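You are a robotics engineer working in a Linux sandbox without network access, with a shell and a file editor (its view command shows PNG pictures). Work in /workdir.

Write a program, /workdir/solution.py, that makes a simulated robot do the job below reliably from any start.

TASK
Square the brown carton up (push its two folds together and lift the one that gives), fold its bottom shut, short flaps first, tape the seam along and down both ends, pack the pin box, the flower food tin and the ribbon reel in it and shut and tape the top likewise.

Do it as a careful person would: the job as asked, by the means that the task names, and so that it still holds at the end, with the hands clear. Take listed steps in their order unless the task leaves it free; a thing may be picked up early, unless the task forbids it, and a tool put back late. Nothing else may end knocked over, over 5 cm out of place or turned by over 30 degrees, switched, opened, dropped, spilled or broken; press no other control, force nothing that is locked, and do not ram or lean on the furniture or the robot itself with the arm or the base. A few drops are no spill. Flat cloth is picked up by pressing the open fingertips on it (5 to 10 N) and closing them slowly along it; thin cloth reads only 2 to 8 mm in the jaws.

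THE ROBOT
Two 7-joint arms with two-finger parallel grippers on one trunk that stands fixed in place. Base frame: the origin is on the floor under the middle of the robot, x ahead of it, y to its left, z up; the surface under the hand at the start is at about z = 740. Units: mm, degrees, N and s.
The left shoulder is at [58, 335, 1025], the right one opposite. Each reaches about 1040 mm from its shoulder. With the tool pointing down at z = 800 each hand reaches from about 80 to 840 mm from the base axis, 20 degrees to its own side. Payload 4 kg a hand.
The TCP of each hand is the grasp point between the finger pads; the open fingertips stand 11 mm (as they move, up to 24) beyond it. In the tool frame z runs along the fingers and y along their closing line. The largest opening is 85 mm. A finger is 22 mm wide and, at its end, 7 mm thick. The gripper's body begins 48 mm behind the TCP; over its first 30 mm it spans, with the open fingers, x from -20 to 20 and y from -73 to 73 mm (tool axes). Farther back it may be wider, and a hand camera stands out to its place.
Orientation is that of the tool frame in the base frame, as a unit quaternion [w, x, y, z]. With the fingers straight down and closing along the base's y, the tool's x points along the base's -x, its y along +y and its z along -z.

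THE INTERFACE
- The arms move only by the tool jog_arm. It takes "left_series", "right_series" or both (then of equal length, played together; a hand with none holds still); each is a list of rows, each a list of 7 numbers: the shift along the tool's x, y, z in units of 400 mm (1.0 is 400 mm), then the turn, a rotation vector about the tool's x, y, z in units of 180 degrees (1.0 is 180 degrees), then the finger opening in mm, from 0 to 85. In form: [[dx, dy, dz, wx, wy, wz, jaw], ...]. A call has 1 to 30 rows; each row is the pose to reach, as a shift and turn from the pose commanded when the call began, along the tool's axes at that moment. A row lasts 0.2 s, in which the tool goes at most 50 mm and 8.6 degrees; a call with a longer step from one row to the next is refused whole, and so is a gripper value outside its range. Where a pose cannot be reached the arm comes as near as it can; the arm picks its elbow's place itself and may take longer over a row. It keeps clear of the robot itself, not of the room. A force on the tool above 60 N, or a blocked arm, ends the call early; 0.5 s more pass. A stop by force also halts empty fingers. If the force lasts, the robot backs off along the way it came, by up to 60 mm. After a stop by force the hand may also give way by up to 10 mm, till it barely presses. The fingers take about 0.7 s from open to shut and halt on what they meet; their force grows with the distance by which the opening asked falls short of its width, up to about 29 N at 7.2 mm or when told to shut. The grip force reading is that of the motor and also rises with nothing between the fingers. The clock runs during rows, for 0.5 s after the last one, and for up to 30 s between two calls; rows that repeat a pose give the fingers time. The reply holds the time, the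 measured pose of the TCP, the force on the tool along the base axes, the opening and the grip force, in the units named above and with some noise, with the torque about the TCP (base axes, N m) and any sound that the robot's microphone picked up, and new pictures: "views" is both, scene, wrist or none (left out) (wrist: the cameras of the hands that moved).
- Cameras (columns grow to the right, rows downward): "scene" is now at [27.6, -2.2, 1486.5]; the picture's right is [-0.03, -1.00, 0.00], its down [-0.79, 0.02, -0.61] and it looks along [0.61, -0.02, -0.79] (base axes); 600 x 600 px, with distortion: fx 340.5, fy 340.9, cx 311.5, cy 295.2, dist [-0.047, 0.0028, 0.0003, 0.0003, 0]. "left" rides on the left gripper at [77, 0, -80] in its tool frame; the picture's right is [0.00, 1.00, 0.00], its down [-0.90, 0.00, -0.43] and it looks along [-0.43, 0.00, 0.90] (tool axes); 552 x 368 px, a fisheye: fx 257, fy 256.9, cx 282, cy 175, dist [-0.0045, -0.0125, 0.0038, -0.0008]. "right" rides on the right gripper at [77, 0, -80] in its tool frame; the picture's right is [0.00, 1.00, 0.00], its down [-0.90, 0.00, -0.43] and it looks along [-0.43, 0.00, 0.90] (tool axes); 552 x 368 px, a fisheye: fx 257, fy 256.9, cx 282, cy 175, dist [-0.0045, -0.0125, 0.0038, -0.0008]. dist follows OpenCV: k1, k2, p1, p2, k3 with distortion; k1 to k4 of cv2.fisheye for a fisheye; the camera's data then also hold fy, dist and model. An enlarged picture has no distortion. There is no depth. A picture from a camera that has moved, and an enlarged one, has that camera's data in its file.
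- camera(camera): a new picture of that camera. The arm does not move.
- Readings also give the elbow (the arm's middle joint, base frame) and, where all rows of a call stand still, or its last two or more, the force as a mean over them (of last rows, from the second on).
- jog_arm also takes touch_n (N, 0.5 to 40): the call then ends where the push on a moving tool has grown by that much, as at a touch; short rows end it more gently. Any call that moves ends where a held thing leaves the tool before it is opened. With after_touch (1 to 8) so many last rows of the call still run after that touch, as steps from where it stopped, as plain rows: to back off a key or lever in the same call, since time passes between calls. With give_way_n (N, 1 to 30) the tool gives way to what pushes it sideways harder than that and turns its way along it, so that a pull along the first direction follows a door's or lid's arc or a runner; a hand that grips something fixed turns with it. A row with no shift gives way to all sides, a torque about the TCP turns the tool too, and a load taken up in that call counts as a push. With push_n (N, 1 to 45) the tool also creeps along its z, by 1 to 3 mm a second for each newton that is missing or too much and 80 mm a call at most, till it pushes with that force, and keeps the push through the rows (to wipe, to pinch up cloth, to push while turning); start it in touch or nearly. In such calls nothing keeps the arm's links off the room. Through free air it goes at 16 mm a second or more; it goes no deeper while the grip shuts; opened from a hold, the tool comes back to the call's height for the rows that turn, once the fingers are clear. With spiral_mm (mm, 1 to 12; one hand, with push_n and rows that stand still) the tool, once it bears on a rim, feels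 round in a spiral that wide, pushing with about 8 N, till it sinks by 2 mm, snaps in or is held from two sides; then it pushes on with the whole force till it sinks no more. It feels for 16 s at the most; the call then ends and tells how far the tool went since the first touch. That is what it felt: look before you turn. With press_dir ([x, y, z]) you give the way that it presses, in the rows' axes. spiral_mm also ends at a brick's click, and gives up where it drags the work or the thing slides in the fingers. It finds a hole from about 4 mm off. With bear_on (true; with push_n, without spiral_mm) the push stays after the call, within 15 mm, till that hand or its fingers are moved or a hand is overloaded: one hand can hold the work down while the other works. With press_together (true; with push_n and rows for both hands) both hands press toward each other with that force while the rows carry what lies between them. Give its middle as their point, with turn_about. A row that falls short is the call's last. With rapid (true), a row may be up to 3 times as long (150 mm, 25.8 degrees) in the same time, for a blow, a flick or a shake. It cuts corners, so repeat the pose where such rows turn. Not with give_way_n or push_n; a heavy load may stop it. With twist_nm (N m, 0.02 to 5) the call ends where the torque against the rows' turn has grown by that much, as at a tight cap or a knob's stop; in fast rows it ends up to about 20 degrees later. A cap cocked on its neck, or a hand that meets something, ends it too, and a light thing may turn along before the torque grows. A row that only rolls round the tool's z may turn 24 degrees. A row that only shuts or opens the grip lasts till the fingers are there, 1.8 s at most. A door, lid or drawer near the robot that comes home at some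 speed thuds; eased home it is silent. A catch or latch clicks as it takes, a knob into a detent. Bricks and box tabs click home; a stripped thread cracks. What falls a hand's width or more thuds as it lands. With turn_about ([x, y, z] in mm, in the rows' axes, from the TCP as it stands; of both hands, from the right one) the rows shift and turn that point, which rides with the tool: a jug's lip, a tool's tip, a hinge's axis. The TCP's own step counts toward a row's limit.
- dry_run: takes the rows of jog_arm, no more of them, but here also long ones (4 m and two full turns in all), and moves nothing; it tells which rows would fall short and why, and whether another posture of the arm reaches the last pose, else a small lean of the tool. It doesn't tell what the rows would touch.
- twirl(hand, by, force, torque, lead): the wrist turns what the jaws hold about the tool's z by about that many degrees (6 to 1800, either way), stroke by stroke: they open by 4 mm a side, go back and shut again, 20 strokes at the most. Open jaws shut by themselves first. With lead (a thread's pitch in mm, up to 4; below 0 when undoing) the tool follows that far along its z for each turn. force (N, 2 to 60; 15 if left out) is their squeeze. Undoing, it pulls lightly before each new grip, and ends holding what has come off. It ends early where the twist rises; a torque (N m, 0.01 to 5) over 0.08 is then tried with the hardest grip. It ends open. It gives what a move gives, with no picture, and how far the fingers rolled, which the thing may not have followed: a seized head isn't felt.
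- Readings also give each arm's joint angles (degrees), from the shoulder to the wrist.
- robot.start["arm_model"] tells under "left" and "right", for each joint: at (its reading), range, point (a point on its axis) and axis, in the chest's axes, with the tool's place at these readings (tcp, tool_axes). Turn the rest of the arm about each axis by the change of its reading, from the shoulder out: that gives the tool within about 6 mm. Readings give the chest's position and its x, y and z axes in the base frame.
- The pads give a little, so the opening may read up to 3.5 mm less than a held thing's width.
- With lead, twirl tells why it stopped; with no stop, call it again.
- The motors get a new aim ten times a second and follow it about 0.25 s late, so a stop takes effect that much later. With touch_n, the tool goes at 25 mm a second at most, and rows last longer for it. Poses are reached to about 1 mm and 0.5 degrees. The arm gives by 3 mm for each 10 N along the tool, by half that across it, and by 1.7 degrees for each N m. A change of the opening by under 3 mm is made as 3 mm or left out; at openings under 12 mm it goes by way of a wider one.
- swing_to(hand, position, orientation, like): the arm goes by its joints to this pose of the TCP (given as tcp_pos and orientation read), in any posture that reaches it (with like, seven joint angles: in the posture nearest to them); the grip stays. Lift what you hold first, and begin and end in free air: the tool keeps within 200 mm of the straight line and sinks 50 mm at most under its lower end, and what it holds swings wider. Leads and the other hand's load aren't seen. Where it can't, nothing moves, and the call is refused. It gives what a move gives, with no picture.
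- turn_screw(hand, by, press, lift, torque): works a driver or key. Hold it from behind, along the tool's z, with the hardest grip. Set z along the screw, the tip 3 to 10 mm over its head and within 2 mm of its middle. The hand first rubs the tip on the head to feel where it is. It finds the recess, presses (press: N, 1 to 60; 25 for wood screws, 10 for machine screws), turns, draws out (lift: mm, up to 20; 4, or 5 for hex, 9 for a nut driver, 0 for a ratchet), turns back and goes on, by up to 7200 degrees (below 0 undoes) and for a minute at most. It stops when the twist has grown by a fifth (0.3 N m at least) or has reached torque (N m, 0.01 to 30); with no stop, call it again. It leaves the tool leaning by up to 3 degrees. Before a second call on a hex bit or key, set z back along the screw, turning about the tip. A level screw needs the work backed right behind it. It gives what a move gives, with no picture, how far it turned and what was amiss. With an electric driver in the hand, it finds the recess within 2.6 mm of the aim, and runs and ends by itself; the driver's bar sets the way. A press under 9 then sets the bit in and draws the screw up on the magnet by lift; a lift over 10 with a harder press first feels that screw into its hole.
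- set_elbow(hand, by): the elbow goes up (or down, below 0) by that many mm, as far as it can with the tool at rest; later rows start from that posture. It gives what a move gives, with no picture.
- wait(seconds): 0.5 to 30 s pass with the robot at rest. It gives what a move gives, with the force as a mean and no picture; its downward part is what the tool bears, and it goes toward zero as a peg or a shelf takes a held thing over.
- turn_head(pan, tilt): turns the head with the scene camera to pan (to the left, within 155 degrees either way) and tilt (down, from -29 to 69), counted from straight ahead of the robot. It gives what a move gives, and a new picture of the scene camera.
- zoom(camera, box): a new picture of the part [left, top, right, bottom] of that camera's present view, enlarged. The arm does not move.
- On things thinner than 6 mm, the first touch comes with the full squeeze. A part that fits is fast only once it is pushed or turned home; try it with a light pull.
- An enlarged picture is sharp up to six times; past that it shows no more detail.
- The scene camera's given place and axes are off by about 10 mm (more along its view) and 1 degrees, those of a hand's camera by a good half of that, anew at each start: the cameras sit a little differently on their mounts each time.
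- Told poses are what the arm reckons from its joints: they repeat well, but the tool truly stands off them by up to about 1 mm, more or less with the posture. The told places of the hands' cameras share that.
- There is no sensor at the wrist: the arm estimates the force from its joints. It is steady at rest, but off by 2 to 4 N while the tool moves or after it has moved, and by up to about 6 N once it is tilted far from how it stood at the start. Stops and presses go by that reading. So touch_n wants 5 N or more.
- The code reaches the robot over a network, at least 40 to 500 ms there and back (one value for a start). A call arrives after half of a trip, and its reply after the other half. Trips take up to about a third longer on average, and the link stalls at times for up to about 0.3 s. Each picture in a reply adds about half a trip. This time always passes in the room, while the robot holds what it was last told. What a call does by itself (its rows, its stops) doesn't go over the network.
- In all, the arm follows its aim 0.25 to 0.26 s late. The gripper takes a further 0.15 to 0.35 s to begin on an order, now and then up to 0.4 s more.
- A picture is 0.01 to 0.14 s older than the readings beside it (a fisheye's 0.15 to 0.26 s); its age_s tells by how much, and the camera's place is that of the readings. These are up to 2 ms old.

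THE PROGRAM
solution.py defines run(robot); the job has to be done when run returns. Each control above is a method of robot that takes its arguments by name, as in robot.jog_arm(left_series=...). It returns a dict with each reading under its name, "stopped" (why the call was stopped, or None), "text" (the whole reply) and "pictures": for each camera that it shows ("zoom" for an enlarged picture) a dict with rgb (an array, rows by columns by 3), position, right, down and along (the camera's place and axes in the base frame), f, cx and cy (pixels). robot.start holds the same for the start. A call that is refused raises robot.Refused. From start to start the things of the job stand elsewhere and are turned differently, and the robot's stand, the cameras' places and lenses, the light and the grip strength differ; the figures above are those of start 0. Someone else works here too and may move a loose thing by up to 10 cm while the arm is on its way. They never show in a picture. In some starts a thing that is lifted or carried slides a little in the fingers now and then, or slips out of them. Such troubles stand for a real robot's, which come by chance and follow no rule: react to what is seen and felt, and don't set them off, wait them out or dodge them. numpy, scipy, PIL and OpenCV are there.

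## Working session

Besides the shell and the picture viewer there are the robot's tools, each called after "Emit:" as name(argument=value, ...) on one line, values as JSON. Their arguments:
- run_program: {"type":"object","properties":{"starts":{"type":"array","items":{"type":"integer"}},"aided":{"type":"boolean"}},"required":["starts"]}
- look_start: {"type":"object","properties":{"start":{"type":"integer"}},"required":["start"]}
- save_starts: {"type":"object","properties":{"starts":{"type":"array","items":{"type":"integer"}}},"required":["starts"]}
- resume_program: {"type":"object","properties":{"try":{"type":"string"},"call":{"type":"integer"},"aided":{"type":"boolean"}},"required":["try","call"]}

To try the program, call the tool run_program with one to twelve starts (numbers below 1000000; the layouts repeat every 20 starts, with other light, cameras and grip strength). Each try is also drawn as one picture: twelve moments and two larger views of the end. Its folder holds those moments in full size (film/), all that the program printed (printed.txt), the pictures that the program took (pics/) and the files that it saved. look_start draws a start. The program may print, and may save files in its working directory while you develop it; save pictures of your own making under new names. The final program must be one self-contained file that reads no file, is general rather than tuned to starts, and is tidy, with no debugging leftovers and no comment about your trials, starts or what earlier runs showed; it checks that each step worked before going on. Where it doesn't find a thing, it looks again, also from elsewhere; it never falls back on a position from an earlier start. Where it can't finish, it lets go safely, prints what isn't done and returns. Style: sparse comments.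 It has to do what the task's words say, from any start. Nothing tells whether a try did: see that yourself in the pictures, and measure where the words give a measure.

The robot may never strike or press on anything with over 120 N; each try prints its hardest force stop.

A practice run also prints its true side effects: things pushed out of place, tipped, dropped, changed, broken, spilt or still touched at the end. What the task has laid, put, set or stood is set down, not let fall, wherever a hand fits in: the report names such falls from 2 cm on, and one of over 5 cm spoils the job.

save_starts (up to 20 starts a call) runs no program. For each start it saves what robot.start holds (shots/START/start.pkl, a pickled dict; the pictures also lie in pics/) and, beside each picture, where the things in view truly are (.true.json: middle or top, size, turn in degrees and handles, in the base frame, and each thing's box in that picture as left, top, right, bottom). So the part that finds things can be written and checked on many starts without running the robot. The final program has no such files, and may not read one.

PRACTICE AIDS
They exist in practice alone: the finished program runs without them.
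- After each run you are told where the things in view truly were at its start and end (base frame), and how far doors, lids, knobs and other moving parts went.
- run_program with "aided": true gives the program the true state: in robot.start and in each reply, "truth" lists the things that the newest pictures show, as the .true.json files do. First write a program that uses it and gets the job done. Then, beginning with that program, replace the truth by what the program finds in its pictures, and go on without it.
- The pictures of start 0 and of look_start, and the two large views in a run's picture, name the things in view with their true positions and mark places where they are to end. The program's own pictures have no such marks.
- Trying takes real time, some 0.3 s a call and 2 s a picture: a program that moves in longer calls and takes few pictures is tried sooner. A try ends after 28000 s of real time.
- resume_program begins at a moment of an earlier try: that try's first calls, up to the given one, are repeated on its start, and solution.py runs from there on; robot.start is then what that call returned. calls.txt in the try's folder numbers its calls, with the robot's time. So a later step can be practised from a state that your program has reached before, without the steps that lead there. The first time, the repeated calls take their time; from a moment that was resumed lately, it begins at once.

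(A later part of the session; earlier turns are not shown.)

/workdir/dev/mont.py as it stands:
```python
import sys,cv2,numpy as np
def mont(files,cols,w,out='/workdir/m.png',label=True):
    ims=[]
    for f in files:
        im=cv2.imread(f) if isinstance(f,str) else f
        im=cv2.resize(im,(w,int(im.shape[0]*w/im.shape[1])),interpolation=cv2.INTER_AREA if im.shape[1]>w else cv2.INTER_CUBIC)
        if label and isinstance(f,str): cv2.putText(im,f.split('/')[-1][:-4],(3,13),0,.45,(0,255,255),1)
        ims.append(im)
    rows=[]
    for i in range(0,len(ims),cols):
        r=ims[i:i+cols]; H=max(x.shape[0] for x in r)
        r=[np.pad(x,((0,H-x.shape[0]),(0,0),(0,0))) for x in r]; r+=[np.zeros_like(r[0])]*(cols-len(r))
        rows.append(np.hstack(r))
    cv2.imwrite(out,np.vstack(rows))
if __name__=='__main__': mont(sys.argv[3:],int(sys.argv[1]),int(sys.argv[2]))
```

Emit:
run_program(starts=[168,171,175,178,179,160,162,163,165])

```text
start 168: the program ran to its end; ended at 1121 s after 428 calls; force stops 0; side effects: none; picture: runs/085_start168/film.png
truly, at the start (base frame, mm): brown carton middle [493.0, -128.0, 742.0], turned -101.0 degrees; pin box middle [662.0, 96.0, 754.0], turned 66.0 degrees; brown carton inside top [449.0, -120.0, 813.0], turned -101.0 degrees; flower food tin middle [534.0, 107.0, 760.0], turned -9.0 degrees; ribbon reel middle [679.0, -22.0, 755.0], turned -111.0 degrees; brown carton back wall middle [468.0, -265.0, 751.0], turned to 178.0 degrees (shut 90.0, open 0.0); brown carton back top flap middle [553.0, -281.0, 751.0], turned to 0.0 degrees (shut 90.0, open 0.0); brown carton left wall middle [499.0, -98.0, 748.0], turned to 2.0 degrees (shut 90.0, open 0.0); brown carton back bottom flap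 middle [383.0, -250.0, 751.0], turned to 0.0 degrees (shut 90.0, open 0.0); brown carton front top flap middle [578.0, -143.0, 742.0], turned to 0.0 degrees (shut 90.0, open 0.0); brown carton left top flap middle [580.0, -113.0, 748.0], turned to 0.0 degrees (shut 90.0, open 0.0); brown carton front bottom flap middle [408.0, -112.0, 742.0], turned to 0.0 degrees (shut 90.0, open 0.0); brown carton left bottom flap middle [418.0, -83.0, 748.0], turned to 0.0 degrees (shut 90.0, open 0.0); red tape gun middle [566.0, -491.0, 769.0], turned 24.0 degrees; carton leaflet middle [887.0, -254.0, 873.0], turned -83.0 degrees; taped posy middle [569.0, 576.0, 795.0], turned 90.0 degrees
truly, at the end (base frame, mm): brown carton middle [442.0, -152.0, 792.0], turned 90.0 degrees; pin box middle [512.0, -90.0, 761.0], turned -90.0 degrees; brown carton inside top [513.0, -152.0, 748.0], turned 90.0 degrees; flower food tin middle [515.0, -223.0, 767.0], turned -98.0 degrees; ribbon reel middle [512.0, -160.0, 761.0], turned -125.0 degrees; red tape gun middle [558.0, -496.0, 769.0], turned 25.0 degrees; brown carton left top flap middle [512.0, -215.0, 844.0], turned to 82.5 degrees (shut 90.0, open 0.0); brown carton left wall middle [514.0, -250.0, 792.0], turned to 87.3 degrees (shut 90.0, open 0.0); brown carton front top flap middle [442.0, -152.0, 879.0], turned to -0.0 degrees (shut 90.0, open 0.0); taped posy middle [569.0, 576.0, 795.0], turned 90.0 degrees; brown carton back top flap middle [585.0, -145.0, 879.0], turned to 0.2 degrees (shut 90.0, open 0.0); short dinner candle middle [637.0, 575.0, 810.0], turned 90.0 degrees; brown carton left bottom flap middle [512.0, -215.0, 745.0], turned to 89.7 degrees (shut 90.0, open 0.0); orange napkin middle [474.0,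 -763.0, 760.0], its own corners [[501.0, -788.0, 745.0], [548.0, -829.0, 751.0], [410.0, -786.0, 753.0], [407.0, -695.0, 744.0]], 16% lying open; square dish middle [482.0, -760.0, 755.0], turned -90.0 degrees; candle holder block middle [637.0, 575.0, 755.0], turned -90.0 degrees
truly, parts that move: brown carton back wall turns from 90 (shut) to 0 (open) degrees: 178 at the start, 45 to 178 on the way, 92.7 at the end; brown carton back top flap turns from 90 (shut) to 0 (open) degrees: 0 at the start, -1.1 to 0.9 on the way, 0.2 at the end; brown carton left wall turns from 90 (shut) to 0 (open) degrees: 2 at the start, 2 to 135 on the way, 87.3 at the end; brown carton back bottom flap turns from 90 (shut) to 0 (open) degrees: 0 at the start, 0 to 90.4 on the way, 90 at the end; brown carton front top flap turns from 90 (shut) to 0 (open) degrees: 0 at the start, -0.2 to 1.8 on the way, -0 at the end; brown carton left top flap turns from 90 (shut) to 0 (open) degrees: 0 at the start, 0 to 136.5 on the way, 82.5 at the end; brown carton front bottom flap turns from 90 (shut) to 0 (open) degrees: 0 at the start, 0 to 90.3 on the way, 90 at the end; brown carton left bottom flap turns from 90 (shut) to 0 (open) degrees: 0 at the start, 0 to 150 on the way, 89.7 at the end
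Trying to fold the short top flaps: the short flaps do not stay down
Trying to fold the short top flaps: the short flaps do not stay down
Trying to fold the short top flaps: the short flaps do not stay down
Trying to fold the short top flaps: the short flaps do not stay down
Trying to fold the short top flaps: the short flaps do not stay down
Trying to fold the short top flaps: the short flaps do not stay down
Not done: fold the short top flaps; fold the long top flaps; tape the top; take the hands away

start 171: the program ran to its end; ended at 1141 s after 460 calls; force stops 0; side effects: none; picture: runs/085_start171/film.png
truly, at the start (base frame, mm): brown carton middle [549.0, -88.0, 742.0], turned -72.0 degrees; pin box middle [716.0, 137.0, 754.0], turned 4.0 degrees; brown carton inside top [506.0, -102.0, 813.0], turned -72.0 degrees; flower food tin middle [725.0, 14.0, 760.0], turned -149.0 degrees; ribbon reel middle [479.0, 129.0, 755.0], turned -138.0 degrees; brown carton back bottom flap middle [509.0, -248.0, 751.0], turned to 0.0 degrees (shut 90.0, open 0.0); brown carton back wall middle [591.0, -222.0, 751.0], turned to 178.0 degrees (shut 90.0, open 0.0); brown carton front bottom flap middle [466.0, -115.0, 742.0], turned to 0.0 degrees (shut 90.0, open 0.0); brown carton left bottom flap middle [461.0, -85.0, 748.0], turned to 0.0 degrees (shut 90.0, open 0.0); brown carton left wall middle [539.0, -60.0, 748.0], turned to 2.0 degrees (shut 90.0, open 0.0); brown carton back top flap middle [673.0, -196.0, 751.0], turned to 0.0 degrees (shut 90.0, open 0.0); brown carton front top flap middle [631.0, -62.0, 742.0], turned to 0.0 degrees (shut 90.0, open 0.0); brown carton left top flap middle [618.0, -35.0, 748.0], turned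 to 0.0 degrees (shut 90.0, open 0.0); red tape gun middle [602.0, -517.0, 769.0], turned 29.0 degrees; carton leaflet middle [892.0, -167.0, 873.0], turned -86.0 degrees
truly, at the end (base frame, mm): brown carton middle [440.0, -145.0, 792.0], turned 90.0 degrees; pin box middle [512.0, -84.0, 761.0], turned 90.0 degrees; brown carton inside top [512.0, -145.0, 748.0], turned 90.0 degrees; flower food tin middle [512.0, -217.0, 767.0], turned 121.0 degrees; ribbon reel middle [512.0, -156.0, 760.0], turned 134.0 degrees; brown carton left top flap middle [511.0, -210.0, 844.0], turned to 82.5 degrees (shut 90.0, open 0.0); red tape gun middle [598.0, -523.0, 769.0], turned 29.0 degrees; brown carton left wall middle [512.0, -245.0, 792.0], turned to 88.5 degrees (shut 90.0, open 0.0); brown carton front top flap middle [440.0, -145.0, 879.0], turned to 0.0 degrees (shut 90.0, open 0.0); taped posy middle [569.0, 576.0, 795.0], turned 90.0 degrees; brown carton back top flap middle [583.0, -142.0, 879.0], turned to 0.1 degrees (shut 90.0, open 0.0); short dinner candle middle [637.0, 575.0, 810.0], turned 90.0 degrees; brown carton left bottom flap middle [511.0, -210.0, 745.0], turned to 89.7 degrees (shut 90.0, open 0.0); orange napkin middle [474.0, -763.0, 760.0], its own corners [[501.0, -788.0, 745.0], [548.0, -829.0, 751.0], [410.0, -786.0, 753.0], [407.0, -695.0, 744.0]], 16% lying open; square dish middle [482.0, -760.0, 755.0], turned -90.0 degrees; candle holder block middle [637.0, 575.0, 755.0], turned -90.0 degrees
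truly, parts that move: brown carton back bottom flap turns from 90 (shut) to 0 (open) degrees: 0 at the start, 0 to 90.5 on the way, 90 at the end; brown carton back wall turns from 90 (shut) to 0 (open) degrees: 178 at the start, 45 to 178 on the way, 91.5 at the end; brown carton front bottom flap turns from 90 (shut) to 0 (open) degrees: 0 at the start, -0.2 to 90.4 on the way, 90 at the end; brown carton left bottom flap turns from 90 (shut) to 0 (open) degrees: 0 at the start, 0 to 141.3 on the way, 89.7 at the end; brown carton left wall turns from 90 (shut) to 0 (open) degrees: 2 at the start, 2 to 135 on the way, 88.5 at the end; brown carton back top flap turns from 90 (shut) to 0 (open) degrees: 0 at the start, -0.8 to 0.4 on the way, 0.1 at the end; brown carton front top flap turns from 90 (shut) to 0 (open) degrees: 0 at the start, 0 to 1.7 on the way, 0 at the end; brown carton left top flap turns from 90 (shut) to 0 (open) degrees: 0 at the start, 0 to 136.5 on the way, 82.5 at the end
Trying to pack the pin box: it slipped out of the fingers
Trying to fold the short top flaps: the short flaps do not stay down
Trying to fold the short top flaps: the short flaps do not stay down
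Trying to fold the short top flaps: the short flaps do not stay down
Trying to fold the short top flaps: the short flaps do not stay down
Trying to fold the short top flaps: the short flaps do not stay down
Trying to fold the short top flaps: the short flaps do not stay down
Not done: fold the short top flaps; fold the long top flaps; tape the top; take the hands away

start 175: the program ran to its end; ended at 974 s after 366 calls; force stops 0; side effects: none; picture: runs/085_start175/film.png
truly, at the start (base frame, mm): brown carton middle [456.0, -83.0, 742.0], turned -81.0 degrees; pin box middle [534.0, 169.0, 754.0], turned -51.0 degrees; brown carton inside top [412.0, -90.0, 813.0], turned -81.0 degrees; flower food tin middle [437.0, 76.0, 760.0], turned 175.0 degrees; ribbon reel middle [377.0, 152.0, 755.0], turned -99.0 degrees; brown carton back wall middle [478.0, -221.0, 751.0], turned to 178.0 degrees (shut 90.0, open 0.0); brown carton back bottom flap middle [393.0, -235.0, 751.0], turned to 0.0 degrees (shut 90.0, open 0.0); brown carton back top flap middle [564.0, -207.0, 751.0], turned to 0.0 degrees (shut 90.0, open 0.0); brown carton front bottom flap middle [371.0, -97.0, 742.0], turned to 0.0 degrees (shut 90.0, open 0.0); brown carton left wall middle [451.0, -53.0, 748.0], turned to 2.0 degrees (shut 90.0, open 0.0); brown carton front top flap middle [541.0, -69.0, 742.0], turned to 0.0 degrees (shut 90.0, open 0.0); brown carton left top flap middle [532.0, -40.0, 748.0], turned to 0.0 degrees (shut 90.0, open 0.0); brown carton left bottom flap middle [369.0, -67.0, 748.0], turned to 0.0 degrees (shut 90.0, open 0.0); red tape gun middle [620.0, -481.0, 769.0], turned 2.0 degrees
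truly, at the end (base frame, mm): brown carton middle [528.0, -199.0, 792.0], turned -168.0 degrees; pin box middle [456.0, -142.0, 761.0], turned 10.0 degrees; brown carton inside top [514.0, -129.0, 748.0], turned -168.0 degrees; flower food tin middle [585.0, -113.0, 767.0], turned -179.0 degrees; ribbon reel middle [523.0, -125.0, 761.0], turned -86.0 degrees; red tape gun middle [611.0, -485.0, 769.0], turned 4.0 degrees; brown carton front top flap middle [521.0, -164.0, 843.0], turned to 90.3 degrees (shut 90.0, open 0.0); brown carton right top flap middle [448.0, -142.0, 837.0], turned to 93.2 degrees (shut 90.0, open 0.0); orange napkin middle [424.0, -713.0, 760.0], its own corners [[451.0, -738.0, 745.0], [498.0, -779.0, 751.0], [360.0, -736.0, 753.0], [357.0, -645.0, 744.0]], 16% lying open; taped posy middle [519.0, 626.0, 795.0], turned 90.0 degrees; square dish middle [432.0, -710.0, 755.0], turned -90.0 degrees; brown carton right wall middle [413.0, -150.0, 792.0], turned to 89.1 degrees (shut 90.0, open 0.0); short dinner candle middle [587.0, 625.0, 810.0], turned 90.0 degrees; brown carton back top flap middle [504.0, -94.0, 843.0], turned to 90.4 degrees (shut 90.0, open 0.0); brown carton left top flap middle [578.0, -116.0, 839.0], turned to 90.6 degrees (shut 90.0, open 0.0); red rose middle [624.0, -665.0, 754.0], turned -63.0 degrees
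truly, parts that move: brown carton back wall turns from 90 (shut) to 0 (open) degrees: 178 at the start, 45 to 178 on the way, 90.9 at the end; brown carton back bottom flap turns from 90 (shut) to 0 (open) degrees: 0 at the start, 0 to 90.4 on the way, 90 at the end; brown carton back top flap turns from 90 (shut) to 0 (open) degrees: 0 at the start, -0.9 to 90.4 on the way, 90.4 at the end; brown carton front bottom flap turns from 90 (shut) to 0 (open) degrees: 0 at the start, 0 to 90.4 on the way, 90 at the end; brown carton left wall turns from 90 (shut) to 0 (open) degrees: 2 at the start, 2 to 135 on the way, 89.1 at the end; brown carton front top flap turns from 90 (shut) to 0 (open) degrees: 0 at the start, -0.3 to 90.4 on the way, 90.3 at the end; brown carton left top flap turns from 90 (shut) to 0 (open) degrees: 0 at the start, 0 to 136.5 on the way, 90.6 at the end; brown carton left bottom flap turns from 90 (shut) to 0 (open) degrees: 0 at the start, 0 to 148 on the way, 89.7 at the end
Done: the carton is packed and taped shut.

start 178: the program ran to its end; ended at 1149 s after 438 calls; force stops 0; side effects: none; picture: runs/085_start178/film.png
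truly, at the start (base frame, mm): pin box middle [608.0, 183.0, 754.0], turned 132.0 degrees; brown carton inside top [597.0, -17.0, 813.0], turned -114.0 degrees; flower food tin middle [789.0, 248.0, 760.0], turned -75.0 degrees; ribbon reel middle [436.0, 92.0, 755.0], turned -175.0 degrees; brown carton back bottom flap middle [502.0, -128.0, 751.0], turned to 0.0 degrees (shut 90.0, open 0.0); brown carton back wall middle [580.0, -163.0, 751.0], turned to 178.0 degrees (shut 90.0, open 0.0); brown carton front bottom flap middle [559.0, 0.0, 742.0], turned to 0.0 degrees (shut 90.0, open 0.0); brown carton back top flap middle [659.0, -199.0, 751.0], turned to 0.0 degrees (shut 90.0, open 0.0); brown carton left bottom flap middle [575.0, 26.0, 748.0], turned to 0.0 degrees (shut 90.0, open 0.0); brown carton left wall middle [650.0, -8.0, 748.0], turned to 2.0 degrees (shut 90.0, open 0.0); brown carton front top flap middle [717.0, -71.0, 742.0], turned to 0.0 degrees (shut 90.0, open 0.0); brown carton left top flap middle [725.0, -42.0, 748.0], turned to 0.0 degrees (shut 90.0, open 0.0); red tape gun middle [586.0, -401.0, 769.0], turned 1.0 degrees; carton leaflet middle [887.0, -77.0, 873.0], turned -96.0 degrees
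truly, at the end (base frame, mm): brown carton middle [442.0, -156.0, 792.0], turned 92.0 degrees; pin box middle [511.0, -93.0, 761.0], turned 92.0 degrees; brown carton inside top [514.0, -154.0, 748.0], turned 92.0 degrees; flower food tin middle [518.0, -227.0, 767.0], turned -163.0 degrees; ribbon reel middle [515.0, -165.0, 761.0], turned 98.0 degrees; brown carton left top flap middle [515.0, -219.0, 844.0], turned to 82.5 degrees (shut 90.0, open 0.0); brown carton left wall middle [517.0, -255.0, 792.0], turned to 89.0 degrees (shut 90.0, open 0.0); red tape gun middle [584.0, -374.0, 769.0], turned -1.0 degrees; brown carton front top flap middle [442.0, -156.0, 879.0], turned to -0.0 degrees (shut 90.0, open 0.0); orange napkin middle [474.0, -663.0, 760.0], its own corners [[500.0, -689.0, 745.0], [548.0, -729.0, 751.0], [410.0, -687.0, 753.0], [406.0, -595.0, 744.0]], 16% lying open; square dish middle [482.0, -660.0, 755.0], turned -90.0 degrees; brown carton back top flap middle [586.0, -150.0, 879.0], turned to -0.1 degrees (shut 90.0, open 0.0); brown carton left bottom flap middle [515.0, -219.0, 745.0], turned to 89.7 degrees (shut 90.0, open 0.0); brown carton back wall middle [586.0, -150.0, 792.0], turned to 91.0 degrees (shut 90.0, open 0.0); brown carton right top flap middle [512.0, -87.0, 837.0], turned to 93.4 degrees (shut 90.0, open 0.0); brown carton front bottom flap middle [478.0, -155.0, 742.0], turned to 90.0 degrees (shut 90.0, open 0.0)
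truly, parts that move: brown carton back bottom flap turns from 90 (shut) to 0 (open) degrees: 0 at the start, 0 to 90.4 on the way, 90 at the end; brown carton back wall turns from 90 (shut) to 0 (open) degrees: 178 at the start, 45 to 178 on the way, 91 at the end; brown carton front bottom flap turns from 90 (shut) to 0 (open) degrees: 0 at the start, 0 to 90.4 on the way, 90 at the end; brown carton back top flap turns from 90 (shut) to 0 (open) degrees: 0 at the start, -0.7 to 0.4 on the way, -0.1 at the end; brown carton left bottom flap turns from 90 (shut) to 0 (open) degrees: 0 at the start, 0 to 139.6 on the way, 89.7 at the end; brown carton left wall turns from 90 (shut) to 0 (open) degrees: 2 at the start, 2 to 135 on the way, 89 at the end; brown carton front top flap turns from 90 (shut) to 0 (open) degrees: 0 at the start, 0 to 1.7 on the way, -0 at the end; brown carton left top flap turns from 90 (shut) to 0 (open) degrees: 0 at the start, 0 to 136.5 on the way, 82.5 at the end
Trying to fold the short top flaps: the short flaps do not stay down
Trying to fold the short top flaps: the short flaps do not stay down
Trying to fold the short top flaps: the short flaps do not stay down
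Trying to fold the short top flaps: the short flaps do not stay down
Trying to fold the short top flaps: the short flaps do not stay down
Trying to fold the short top flaps: the short flaps do not stay down
Not done: fold the short top flaps; fold the long top flaps; tape the top; take the hands away

start 179: the program ran to its end; ended at 1423 s after 554 calls; force stops 0; side effects: none; picture: runs/085_start179/film.png
truly, at the start (base frame, mm): pin box middle [477.0, 153.0, 754.0], turned 134.0 degrees; brown carton inside top [622.0, -116.0, 813.0], turned 177.0 degrees; flower food tin middle [746.0, 60.0, 760.0], turned 12.0 degrees; ribbon reel middle [711.0, 145.0, 755.0], turned 110.0 degrees; brown carton back top flap middle [475.0, -239.0, 751.0], turned to 0.0 degrees (shut 90.0, open 0.0); brown carton back wall middle [480.0, -153.0, 751.0], turned to 178.0 degrees (shut 90.0, open 0.0); brown carton right wall middle [450.0, -151.0, 744.0], turned to 2.0 degrees (shut 90.0, open 0.0); brown carton front top flap middle [615.0, -246.0, 742.0], turned to 0.0 degrees (shut 90.0, open 0.0); brown carton left top flap middle [645.0, -244.0, 748.0], turned to 0.0 degrees (shut 90.0, open 0.0); brown carton back bottom flap middle [485.0, -67.0, 751.0], turned to 0.0 degrees (shut 90.0, open 0.0); brown carton left wall middle [650.0, -162.0, 748.0], turned to 2.0 degrees (shut 90.0, open 0.0); brown carton front bottom flap middle [624.0, -74.0, 742.0], turned to 0.0 degrees (shut 90.0, open 0.0); brown carton left bottom flap middle [654.0, -80.0, 748.0], turned to 0.0 degrees (shut 90.0, open 0.0); red tape gun middle [576.0, -496.0, 769.0], turned 10.0 degrees; taped posy middle [569.0, 576.0, 795.0], turned 90.0 degrees; carton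 leaflet middle [901.0, -210.0, 873.0], turned -90.0 degrees
truly, at the end (base frame, mm): brown carton middle [524.0, -197.0, 792.0], turned -170.0 degrees; pin box middle [454.0, -146.0, 761.0], turned -172.0 degrees; brown carton inside top [511.0, -126.0, 748.0], turned -170.0 degrees; flower food tin middle [585.0, -124.0, 767.0], turned -9.0 degrees; ribbon reel middle [521.0, -131.0, 760.0], turned 124.0 degrees; red tape gun middle [572.0, -498.0, 769.0], turned 10.0 degrees; brown carton front top flap middle [523.0, -192.0, 878.0], turned to 8.2 degrees (shut 90.0, open 0.0); taped posy middle [569.0, 576.0, 795.0], turned 90.0 degrees; brown carton right top flap middle [445.0, -138.0, 838.0], turned to 92.4 degrees (shut 90.0, open 0.0); short dinner candle middle [637.0, 575.0, 810.0], turned 90.0 degrees; brown carton right wall middle [410.0, -144.0, 792.0], turned to 89.3 degrees (shut 90.0, open 0.0); orange napkin middle [474.0, -763.0, 760.0], its own corners [[501.0, -788.0, 745.0], [548.0, -829.0, 751.0], [410.0, -786.0, 753.0], [407.0, -695.0, 744.0]], 16% lying open; brown carton left top flap middle [576.0, -115.0, 844.0], turned to 82.3 degrees (shut 90.0, open 0.0); square dish middle [482.0, -760.0, 755.0], turned -90.0 degrees; candle holder block middle [637.0, 575.0, 755.0], turned -90.0 degrees; brown carton back top flap middle [498.0, -64.0, 878.0], turned to 14.4 degrees (shut 90.0, open 0.0)
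truly, parts that move: brown carton back top flap turns from 90 (shut) to 0 (open) degrees: 0 at the start, -0.7 to 31.6 on the way, 14.4 at the end; brown carton back wall turns from 90 (shut) to 0 (open) degrees: 178 at the start, 45 to 178 on the way, 90.7 at the end; brown carton right wall turns from 90 (shut) to 0 (open) degrees: 2 at the start, 2 to 90.7 on the way, 89.3 at the end; brown carton front top flap turns from 90 (shut) to 0 (open) degrees: 0 at the start, -0.2 to 20.7 on the way, 8.2 at the end; brown carton left top flap turns from 90 (shut) to 0 (open) degrees: 0 at the start, 0 to 136.3 on the way, 82.3 at the end; brown carton back bottom flap turns from 90 (shut) to 0 (open) degrees: 0 at the start, 0 to 90.4 on the way, 90 at the end; brown carton left wall turns from 90 (shut) to 0 (open) degrees: 2 at the start, 2 to 135 on the way, 89.3 at the end; brown carton front bottom flap turns from 90 (shut) to 0 (open) degrees: 0 at the start, 0 to 90.4 on the way, 90 at the end
Trying to fold the long top flaps: the long flaps jam on the short ones
Trying to fold the long top flaps: the long flaps jam on the short ones
Trying to fold the long top flaps: the long flaps jam on the short ones
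Trying to fold the long top flaps: the long flaps jam on the short ones
Trying to fold the long top flaps: the long flaps jam on the short ones
Trying to fold the long top flaps: the long flaps jam on the short ones
Not done: fold the long top flaps; tape the top; take the hands away

start 160: the program ran to its end; ended at 1387 s after 579 calls; force stops 0; side effects: none; picture: runs/085_start160/film.png
truly, at the start (base frame, mm): brown carton middle [439.0, -25.0, 742.0], turned -52.0 degrees; pin box middle [419.0, 228.0, 754.0], turned 4.0 degrees; brown carton inside top [404.0, -52.0, 813.0], turned -52.0 degrees; flower food tin middle [679.0, 79.0, 760.0], turned 15.0 degrees; ribbon reel middle [563.0, 179.0, 755.0], turned -91.0 degrees; brown carton back bottom flap middle [457.0, -188.0, 751.0], turned to 0.0 degrees (shut 90.0, open 0.0); brown carton back wall middle [525.0, -135.0, 751.0], turned to 178.0 degrees (shut 90.0, open 0.0); brown carton back top flap middle [593.0, -81.0, 751.0], turned to 0.0 degrees (shut 90.0, open 0.0); red tape gun middle [548.0, -420.0, 769.0], turned 3.0 degrees; brown carton front bottom flap middle [371.0, -78.0, 742.0], turned to 0.0 degrees (shut 90.0, open 0.0); brown carton left bottom flap middle [355.0, -52.0, 748.0], turned to 0.0 degrees (shut 90.0, open 0.0); brown carton left wall middle [420.0, -1.0, 748.0], turned to 2.0 degrees (shut 90.0, open 0.0); brown carton left top flap middle [485.0, 50.0, 748.0], turned to 0.0 degrees (shut 90.0, open 0.0); brown carton front top flap middle [507.0, 29.0, 742.0], turned to 0.0 degrees (shut 90.0, open 0.0)
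truly, at the end (base frame, mm): brown carton middle [523.0, -200.0, 792.0], turned -170.0 degrees; pin box middle [453.0, -146.0, 761.0], turned 8.0 degrees; brown carton inside top [511.0, -129.0, 748.0], turned -170.0 degrees; flower food tin middle [581.0, -125.0, 767.0], turned 24.0 degrees; ribbon reel middle [521.0, -131.0, 760.0], turned -77.0 degrees; red tape gun middle [542.0, -421.0, 769.0], turned 4.0 degrees; brown carton front top flap middle [522.0, -194.0, 878.0], turned to 9.4 degrees (shut 90.0, open 0.0); orange napkin middle [424.0, -663.0, 760.0], its own corners [[451.0, -688.0, 745.0], [498.0, -729.0, 751.0], [360.0, -686.0, 753.0], [357.0, -595.0, 744.0]], 16% lying open; square dish middle [432.0, -660.0, 755.0], turned -90.0 degrees; brown carton right top flap middle [445.0, -140.0, 837.0], turned to 93.3 degrees (shut 90.0, open 0.0); brown carton right wall middle [410.0, -146.0, 792.0], turned to 89.5 degrees (shut 90.0, open 0.0); red rose middle [624.0, -615.0, 754.0], turned -63.0 degrees; brown carton left top flap middle [576.0, -118.0, 844.0], turned to 82.4 degrees (shut 90.0, open 0.0); taped posy middle [519.0, 676.0, 795.0], turned 90.0 degrees; brown carton back top flap middle [499.0, -67.0, 878.0], turned to 14.8 degrees (shut 90.0, open 0.0); brown carton front bottom flap middle [517.0, -164.0, 742.0], turned to 90.0 degrees (shut 90.0, open 0.0)
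truly, parts that move: brown carton back bottom flap turns from 90 (shut) to 0 (open) degrees: 0 at the start, 0 to 90.5 on the way, 89.9 at the end; brown carton back wall turns from 90 (shut) to 0 (open) degrees: 178 at the start, 45 to 178 on the way, 90.5 at the end; brown carton back top flap turns from 90 (shut) to 0 (open) degrees: 0 at the start, -0.6 to 33.2 on the way, 14.8 at the end; brown carton front bottom flap turns from 90 (shut) to 0 (open) degrees: 0 at the start, -0.1 to 90.3 on the way, 90 at the end; brown carton left bottom flap turns from 90 (shut) to 0 (open) degrees: 0 at the start, 0 to 141.4 on the way, 89.7 at the end; brown carton left wall turns from 90 (shut) to 0 (open) degrees: 2 at the start, 2 to 135 on the way, 89.5 at the end; brown carton left top flap turns from 90 (shut) to 0 (open) degrees: 0 at the start, 0 to 136.5 on the way, 82.4 at the end; brown carton front top flap turns from 90 (shut) to 0 (open) degrees: 0 at the start, -0.1 to 23 on the way, 9.4 at the end
Trying to fold the short top flaps: the short flaps do not stay down
Trying to fold the long top flaps: the long flaps jam on the short ones
Trying to fold the long top flaps: the long flaps jam on the short ones
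Trying to fold the long top flaps: the long flaps jam on the short ones
Trying to fold the long top flaps: the long flaps jam on the short ones
Trying to fold the long top flaps: the long flaps jam on the short ones
Trying to fold the long top flaps: the long flaps jam on the short ones
Not done: fold the long top flaps; tape the top; take the hands away

start 162: the program ran to its end; ended at 1294 s after 526 calls; force stops 0; side effects: none; picture: runs/085_start162/film.png
truly, at the start (base frame, mm): brown carton middle [565.0, -100.0, 742.0], turned -99.0 degrees; pin box middle [640.0, 122.0, 754.0], turned 135.0 degrees; brown carton inside top [521.0, -94.0, 813.0], turned -99.0 degrees; flower food tin middle [490.0, 106.0, 760.0], turned -126.0 degrees; ribbon reel middle [401.0, 127.0, 755.0], turned 130.0 degrees; brown carton back wall middle [544.0, -239.0, 751.0], turned to 178.0 degrees (shut 90.0, open 0.0); brown carton back bottom flap middle [459.0, -226.0, 751.0], turned to 0.0 degrees (shut 90.0, open 0.0); brown carton front bottom flap middle [480.0, -88.0, 742.0], turned to 0.0 degrees (shut 90.0, open 0.0); brown carton left wall middle [570.0, -71.0, 748.0], turned to 2.0 degrees (shut 90.0, open 0.0); brown carton left bottom flap middle [488.0, -58.0, 748.0], turned to 0.0 degrees (shut 90.0, open 0.0); brown carton back top flap middle [630.0, -252.0, 751.0], turned to 0.0 degrees (shut 90.0, open 0.0); brown carton front top flap middle [650.0, -113.0, 742.0], turned to 0.0 degrees (shut 90.0, open 0.0); brown carton left top flap middle [651.0, -83.0, 748.0], turned to 0.0 degrees (shut 90.0, open 0.0); carton leaflet middle [836.0, -218.0, 873.0], turned -86.0 degrees; red tape gun middle [535.0, -480.0, 769.0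], turned 8.0 degrees
truly, at the end (base frame, mm): brown carton middle [519.0, -200.0, 792.0], turned -171.0 degrees; pin box middle [451.0, -148.0, 761.0], turned -170.0 degrees; brown carton inside top [508.0, -129.0, 748.0], turned -171.0 degrees; flower food tin middle [580.0, -125.0, 767.0], turned -118.0 degrees; ribbon reel middle [518.0, -135.0, 760.0], turned 141.0 degrees; red tape gun middle [527.0, -482.0, 769.0], turned 8.0 degrees; brown carton front top flap middle [518.0, -195.0, 878.0], turned to 8.0 degrees (shut 90.0, open 0.0); brown carton right top flap middle [442.0, -139.0, 838.0], turned to 92.0 degrees (shut 90.0, open 0.0); orange napkin middle [424.0, -713.0, 760.0], its own corners [[450.0, -739.0, 745.0], [498.0, -779.0, 751.0], [360.0, -737.0, 753.0], [356.0, -645.0, 744.0]], 16% lying open; taped posy middle [519.0, 625.0, 795.0], turned 90.0 degrees; square dish middle [432.0, -710.0, 755.0], turned -90.0 degrees; short dinner candle middle [587.0, 625.0, 810.0], turned 90.0 degrees; brown carton right wall middle [407.0, -145.0, 792.0], turned to 89.2 degrees (shut 90.0, open 0.0); brown carton left top flap middle [573.0, -119.0, 844.0], turned to 82.4 degrees (shut 90.0, open 0.0); brown carton back top flap middle [496.0, -67.0, 878.0], turned to 14.3 degrees (shut 90.0, open 0.0); red rose middle [624.0, -666.0, 754.0], turned -63.0 degrees
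truly, parts that move: brown carton back wall turns from 90 (shut) to 0 (open) degrees: 178 at the start, 45 to 178 on the way, 90.8 at the end; brown carton back bottom flap turns from 90 (shut) to 0 (open) degrees: 0 at the start, 0 to 90.4 on the way, 89.9 at the end; brown carton front bottom flap turns from 90 (shut) to 0 (open) degrees: 0 at the start, 0 to 90.3 on the way, 90 at the end; brown carton left wall turns from 90 (shut) to 0 (open) degrees: 2 at the start, 2 to 135 on the way, 89.2 at the end; brown carton left bottom flap turns from 90 (shut) to 0 (open) degrees: 0 at the start, 0 to 148.6 on the way, 89.7 at the end; brown carton back top flap turns from 90 (shut) to 0 (open) degrees: 0 at the start, -0.9 to 31.9 on the way, 14.3 at the end; brown carton front top flap turns from 90 (shut) to 0 (open) degrees: 0 at the start, -0.2 to 20.4 on the way, 8 at the end; brown carton left top flap turns from 90 (shut) to 0 (open) degrees: 0 at the start, 0 to 136.4 on the way, 82.4 at the end
Trying to fold the long top flaps: the long flaps jam on the short ones
Trying to fold the long top flaps: the long flaps jam on the short ones
Trying to fold the long top flaps: the long flaps jam on the short ones
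Trying to fold the long top flaps: the long flaps jam on the short ones
Trying to fold the long top flaps: the long flaps jam on the short ones
Trying to fold the long top flaps: the long flaps jam on the short ones
Not done: fold the long top flaps; tape the top; take the hands away

start 163: the program ran to its end; ended at 883 s after 369 calls; force stops 0; side effects: none; picture: runs/085_start163/film.png
truly, at the start (base frame, mm): pin box middle [744.0, 79.0, 754.0], turned 94.0 degrees; brown carton inside top [593.0, -104.0, 813.0], turned -137.0 degrees; flower food tin middle [567.0, 114.0, 760.0], turned 166.0 degrees; ribbon reel middle [423.0, 131.0, 755.0], turned 137.0 degrees; brown carton back wall middle [521.0, -232.0, 751.0], turned to 178.0 degrees (shut 90.0, open 0.0); brown carton back bottom flap middle [462.0, -169.0, 751.0], turned to 0.0 degrees (shut 90.0, open 0.0); brown carton right bottom flap middle [443.0, -192.0, 744.0], turned to -0.0 degrees (shut 90.0, open 0.0); brown carton back top flap middle [580.0, -295.0, 751.0], turned to 0.0 degrees (shut 90.0, open 0.0); brown carton front bottom flap middle [564.0, -73.0, 742.0], turned to 0.0 degrees (shut 90.0, open 0.0); brown carton left wall middle [645.0, -116.0, 748.0], turned to 2.0 degrees (shut 90.0, open 0.0); brown carton left bottom flap middle [589.0, -56.0, 748.0], turned to 0.0 degrees (shut 90.0, open 0.0); brown carton front top flap middle [682.0, -199.0, 742.0], turned to 0.0 degrees (shut 90.0, open 0.0); brown carton left top flap middle [701.0, -176.0, 748.0], turned to 0.0 degrees (shut 90.0, open 0.0); carton leaflet middle [883.0, -215.0, 873.0], turned -93.0 degrees; red tape gun middle [676.0, -522.0, 769.0], turned -1.0 degrees; taped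 posy middle [569.0, 576.0, 795.0], turned 90.0 degrees
truly, at the end (base frame, mm): brown carton middle [526.0, -201.0, 792.0], turned -169.0 degrees; pin box middle [455.0, -144.0, 761.0], turned 9.0 degrees; brown carton inside top [513.0, -130.0, 748.0], turned -169.0 degrees; flower food tin middle [583.0, -115.0, 767.0], turned 175.0 degrees; ribbon reel middle [523.0, -126.0, 761.0], turned 149.0 degrees; taped posy middle [569.0, 576.0, 795.0], turned 90.0 degrees; brown carton front top flap middle [519.0, -166.0, 843.0], turned to 90.3 degrees (shut 90.0, open 0.0); brown carton right top flap middle [447.0, -143.0, 837.0], turned to 93.3 degrees (shut 90.0, open 0.0); red tape gun middle [661.0, -521.0, 769.0], turned 0.0 degrees; short dinner candle middle [637.0, 575.0, 810.0], turned 90.0 degrees; brown carton right wall middle [412.0, -150.0, 792.0], turned to 89.2 degrees (shut 90.0, open 0.0); orange napkin middle [474.0, -763.0, 760.0], its own corners [[501.0, -788.0, 745.0], [548.0, -829.0, 751.0], [410.0, -786.0, 753.0], [407.0, -695.0, 744.0]], 16% lying open; brown carton back top flap middle [504.0, -95.0, 843.0], turned to 90.5 degrees (shut 90.0, open 0.0); brown carton left top flap middle [577.0, -118.0, 838.0], turned to 91.9 degrees (shut 90.0, open 0.0); square dish middle [482.0, -760.0, 755.0], turned -90.0 degrees; candle holder block middle [637.0, 575.0, 755.0], turned -90.0 degrees
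truly, parts that move: brown carton back wall turns from 90 (shut) to 0 (open) degrees: 178 at the start, 45 to 178 on the way, 90.8 at the end; brown carton back bottom flap turns from 90 (shut) to 0 (open) degrees: 0 at the start, 0 to 90.4 on the way, 90 at the end; brown carton right bottom flap turns from 90 (shut) to 0 (open) degrees: -0 at the start, -0 to 146.1 on the way, 89.7 at the end; brown carton back top flap turns from 90 (shut) to 0 (open) degrees: 0 at the start, -1.2 to 90.5 on the way, 90.5 at the end; brown carton front bottom flap turns from 90 (shut) to 0 (open) degrees: 0 at the start, -0.1 to 90.4 on the way, 90 at the end; brown carton left wall turns from 90 (shut) to 0 (open) degrees: 2 at the start, 2 to 135 on the way, 89.2 at the end; brown carton left bottom flap turns from 90 (shut) to 0 (open) degrees: 0 at the start, 0 to 155.2 on the way, 89.7 at the end; brown carton front top flap turns from 90 (shut) to 0 (open) degrees: 0 at the start, -0.1 to 90.4 on the way, 90.3 at the end
Trying to tape the bottom: a pose is out of reach
Done: the carton is packed and taped shut.

start 165: the program ran to its end; ended at 1100 s after 436 calls; force stops 0; side effects: none; picture: runs/085_start165/film.png
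truly, at the start (base frame, mm): brown carton middle [517.0, -116.0, 742.0], turned -70.0 degrees; pin box middle [727.0, -40.0, 754.0], turned 148.0 degrees; brown carton inside top [475.0, -131.0, 813.0], turned -70.0 degrees; flower food tin middle [593.0, 137.0, 760.0], turned 49.0 degrees; ribbon reel middle [460.0, 128.0, 755.0], turned 172.0 degrees; brown carton back bottom flap middle [485.0, -277.0, 751.0], turned to 0.0 degrees (shut 90.0, open 0.0); brown carton back wall middle [565.0, -247.0, 751.0], turned to 178.0 degrees (shut 90.0, open 0.0); brown carton back top flap middle [646.0, -217.0, 751.0], turned to 0.0 degrees (shut 90.0, open 0.0); brown carton left top flap middle [583.0, -59.0, 748.0], turned to 0.0 degrees (shut 90.0, open 0.0); brown carton left wall middle [506.0, -88.0, 748.0], turned to 2.0 degrees (shut 90.0, open 0.0); brown carton front bottom flap middle [436.0, -146.0, 742.0], turned to 0.0 degrees (shut 90.0, open 0.0); brown carton front top flap middle [598.0, -86.0, 742.0], turned to 0.0 degrees (shut 90.0, open 0.0); red tape gun middle [688.0, -515.0, 769.0], turned -3.0 degrees; brown carton left bottom flap middle [429.0, -116.0, 748.0], turned to 0.0 degrees (shut 90.0, open 0.0); carton leaflet middle [899.0, -184.0, 873.0], turned -87.0 degrees
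truly, at the end (base frame, mm): brown carton middle [439.0, -154.0, 792.0], turned 91.0 degrees; pin box middle [510.0, -90.0, 761.0], turned -88.0 degrees; brown carton inside top [511.0, -153.0, 748.0], turned 91.0 degrees; flower food tin middle [513.0, -224.0, 767.0], turned -39.0 degrees; ribbon reel middle [511.0, -163.0, 761.0], turned 83.0 degrees; brown carton left top flap middle [511.0, -216.0, 844.0], turned to 82.5 degrees (shut 90.0, open 0.0); brown carton left wall middle [513.0, -251.0, 792.0], turned to 87.3 degrees (shut 90.0, open 0.0); brown carton front top flap middle [439.0, -154.0, 879.0], turned to 0.0 degrees (shut 90.0, open 0.0); taped posy middle [569.0, 576.0, 795.0], turned 90.0 degrees; brown carton back top flap middle [583.0, -145.0, 879.0], turned to 0.1 degrees (shut 90.0, open 0.0); short dinner candle middle [637.0, 575.0, 810.0], turned 90.0 degrees; red tape gun middle [682.0, -515.0, 769.0], turned -3.0 degrees; brown carton left bottom flap middle [511.0, -216.0, 745.0], turned to 89.7 degrees (shut 90.0, open 0.0); orange napkin middle [474.0, -763.0, 760.0], its own corners [[501.0, -788.0, 745.0], [548.0, -829.0, 751.0], [410.0, -786.0, 753.0], [407.0, -695.0, 744.0]], 16% lying open; square dish middle [482.0, -760.0, 755.0], turned -90.0 degrees; candle holder block middle [637.0, 575.0, 755.0], turned -90.0 degrees
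truly, parts that move: brown carton back bottom flap turns from 90 (shut) to 0 (open) degrees: 0 at the start, 0 to 90.4 on the way, 90 at the end; brown carton back wall turns from 90 (shut) to 0 (open) degrees: 178 at the start, 45 to 178 on the way, 92.7 at the end; brown carton back top flap turns from 90 (shut) to 0 (open) degrees: 0 at the start, -0.7 to 0.8 on the way, 0.1 at the end; brown carton left top flap turns from 90 (shut) to 0 (open) degrees: 0 at the start, 0 to 136.5 on the way, 82.5 at the end; brown carton left wall turns from 90 (shut) to 0 (open) degrees: 2 at the start, 2 to 135 on the way, 87.3 at the end; brown carton front bottom flap turns from 90 (shut) to 0 (open) degrees: 0 at the start, 0 to 90.4 on the way, 90 at the end; brown carton front top flap turns from 90 (shut) to 0 (open) degrees: 0 at the start, 0 to 1.8 on the way, 0 at the end; brown carton left bottom flap turns from 90 (shut) to 0 (open) degrees: 0 at the start, 0 to 150.2 on the way, 89.7 at the end
Trying to fold the short top flaps: the short flaps do not stay down
Trying to fold the short top flaps: the short flaps do not stay down
Trying to fold the short top flaps: the short flaps do not stay down
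Trying to fold the short top flaps: the short flaps do not stay down
Trying to fold the short top flaps: the short flaps do not stay down
Trying to fold the short top flaps: the short flaps do not stay down
Not done: fold the short top flaps; fold the long top flaps; tape the top; take the hands away
```

```bash
cd /workdir; ls runs/085_start165/pics/*zoom.png | tail -16 | tr '\n' ' '; python3 dev/mont.py 4 400 $(ls runs/085_start165/pics/*zoom.png | sed -n '/2[6-9][0-9]_\|3[0-3][0-9]_/p' | head -12); sed -n '/    def fold_short/,/    def fold_long/p' solution.py
```

```text
runs/085_start165/pics/410_zoom.png runs/085_start165/pics/419_zoom.png runs/085_start165/pics/425_zoom.png runs/085_start165/pics/426_zoom.png runs/085_start165/pics/427_zoom.png runs/085_start165/pics/430_zoom.png runs/085_start165/pics/439_zoom.png runs/085_start165/pics/442_zoom.png runs/085_start165/pics/450_zoom.png runs/085_start165/pics/456_zoom.png runs/085_start165/pics/457_zoom.png runs/085_start165/pics/458_zoom.png runs/085_start165/pics/462_zoom.png runs/085_start165/pics/470_zoom.png runs/085_start165/pics/473_zoom.png runs/085_start165/pics/481_zoom.png     def fold_short(self, end):
        """The short flaps spring back too, so they are pushed deep into the carton and held there."""
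        arms, carton = self.arms, self.carton

        def hands(fold, off=0, lift=0):
            poses = {}
            for hand, side in SIDE.items():
                outward = toward(carton.place.R[:, 0], Y * side)
                R = leaning(-outward, np.interp(fold, (100, 150), (15, 10)), outward)
                poses[hand] = shifted(self.on_flap('short', outward, fold, off, 48, R), Z * lift)
            return poses

        self.turn_up(end)
        self.face(-90)
        for deepest in (156, 166):
            self.stand_by(left=270, right=-270)
            self.approach(carton, lambda: hands(0, 45, 50))
            arms.together([hands(0, 20)])
            arms.together([hands(fold) for fold in np.linspace(0, deepest, 21)], step=10, hold=40)
            arms.together([hands(fold) for fold in range(deepest - 10, 60, -10)], step=12)
            arms.together([hands(60, 0, 90)])
            self.stand_by()
            carton.folds[end][1::2] = 85, 85
            carton.reshape()
            if min(self.measure_folds(self.locate(carton), end, (1, 3))) >= 84:
                return
        raise Failed('the short flaps do not stay down')

    def fold_long(self, end):
```

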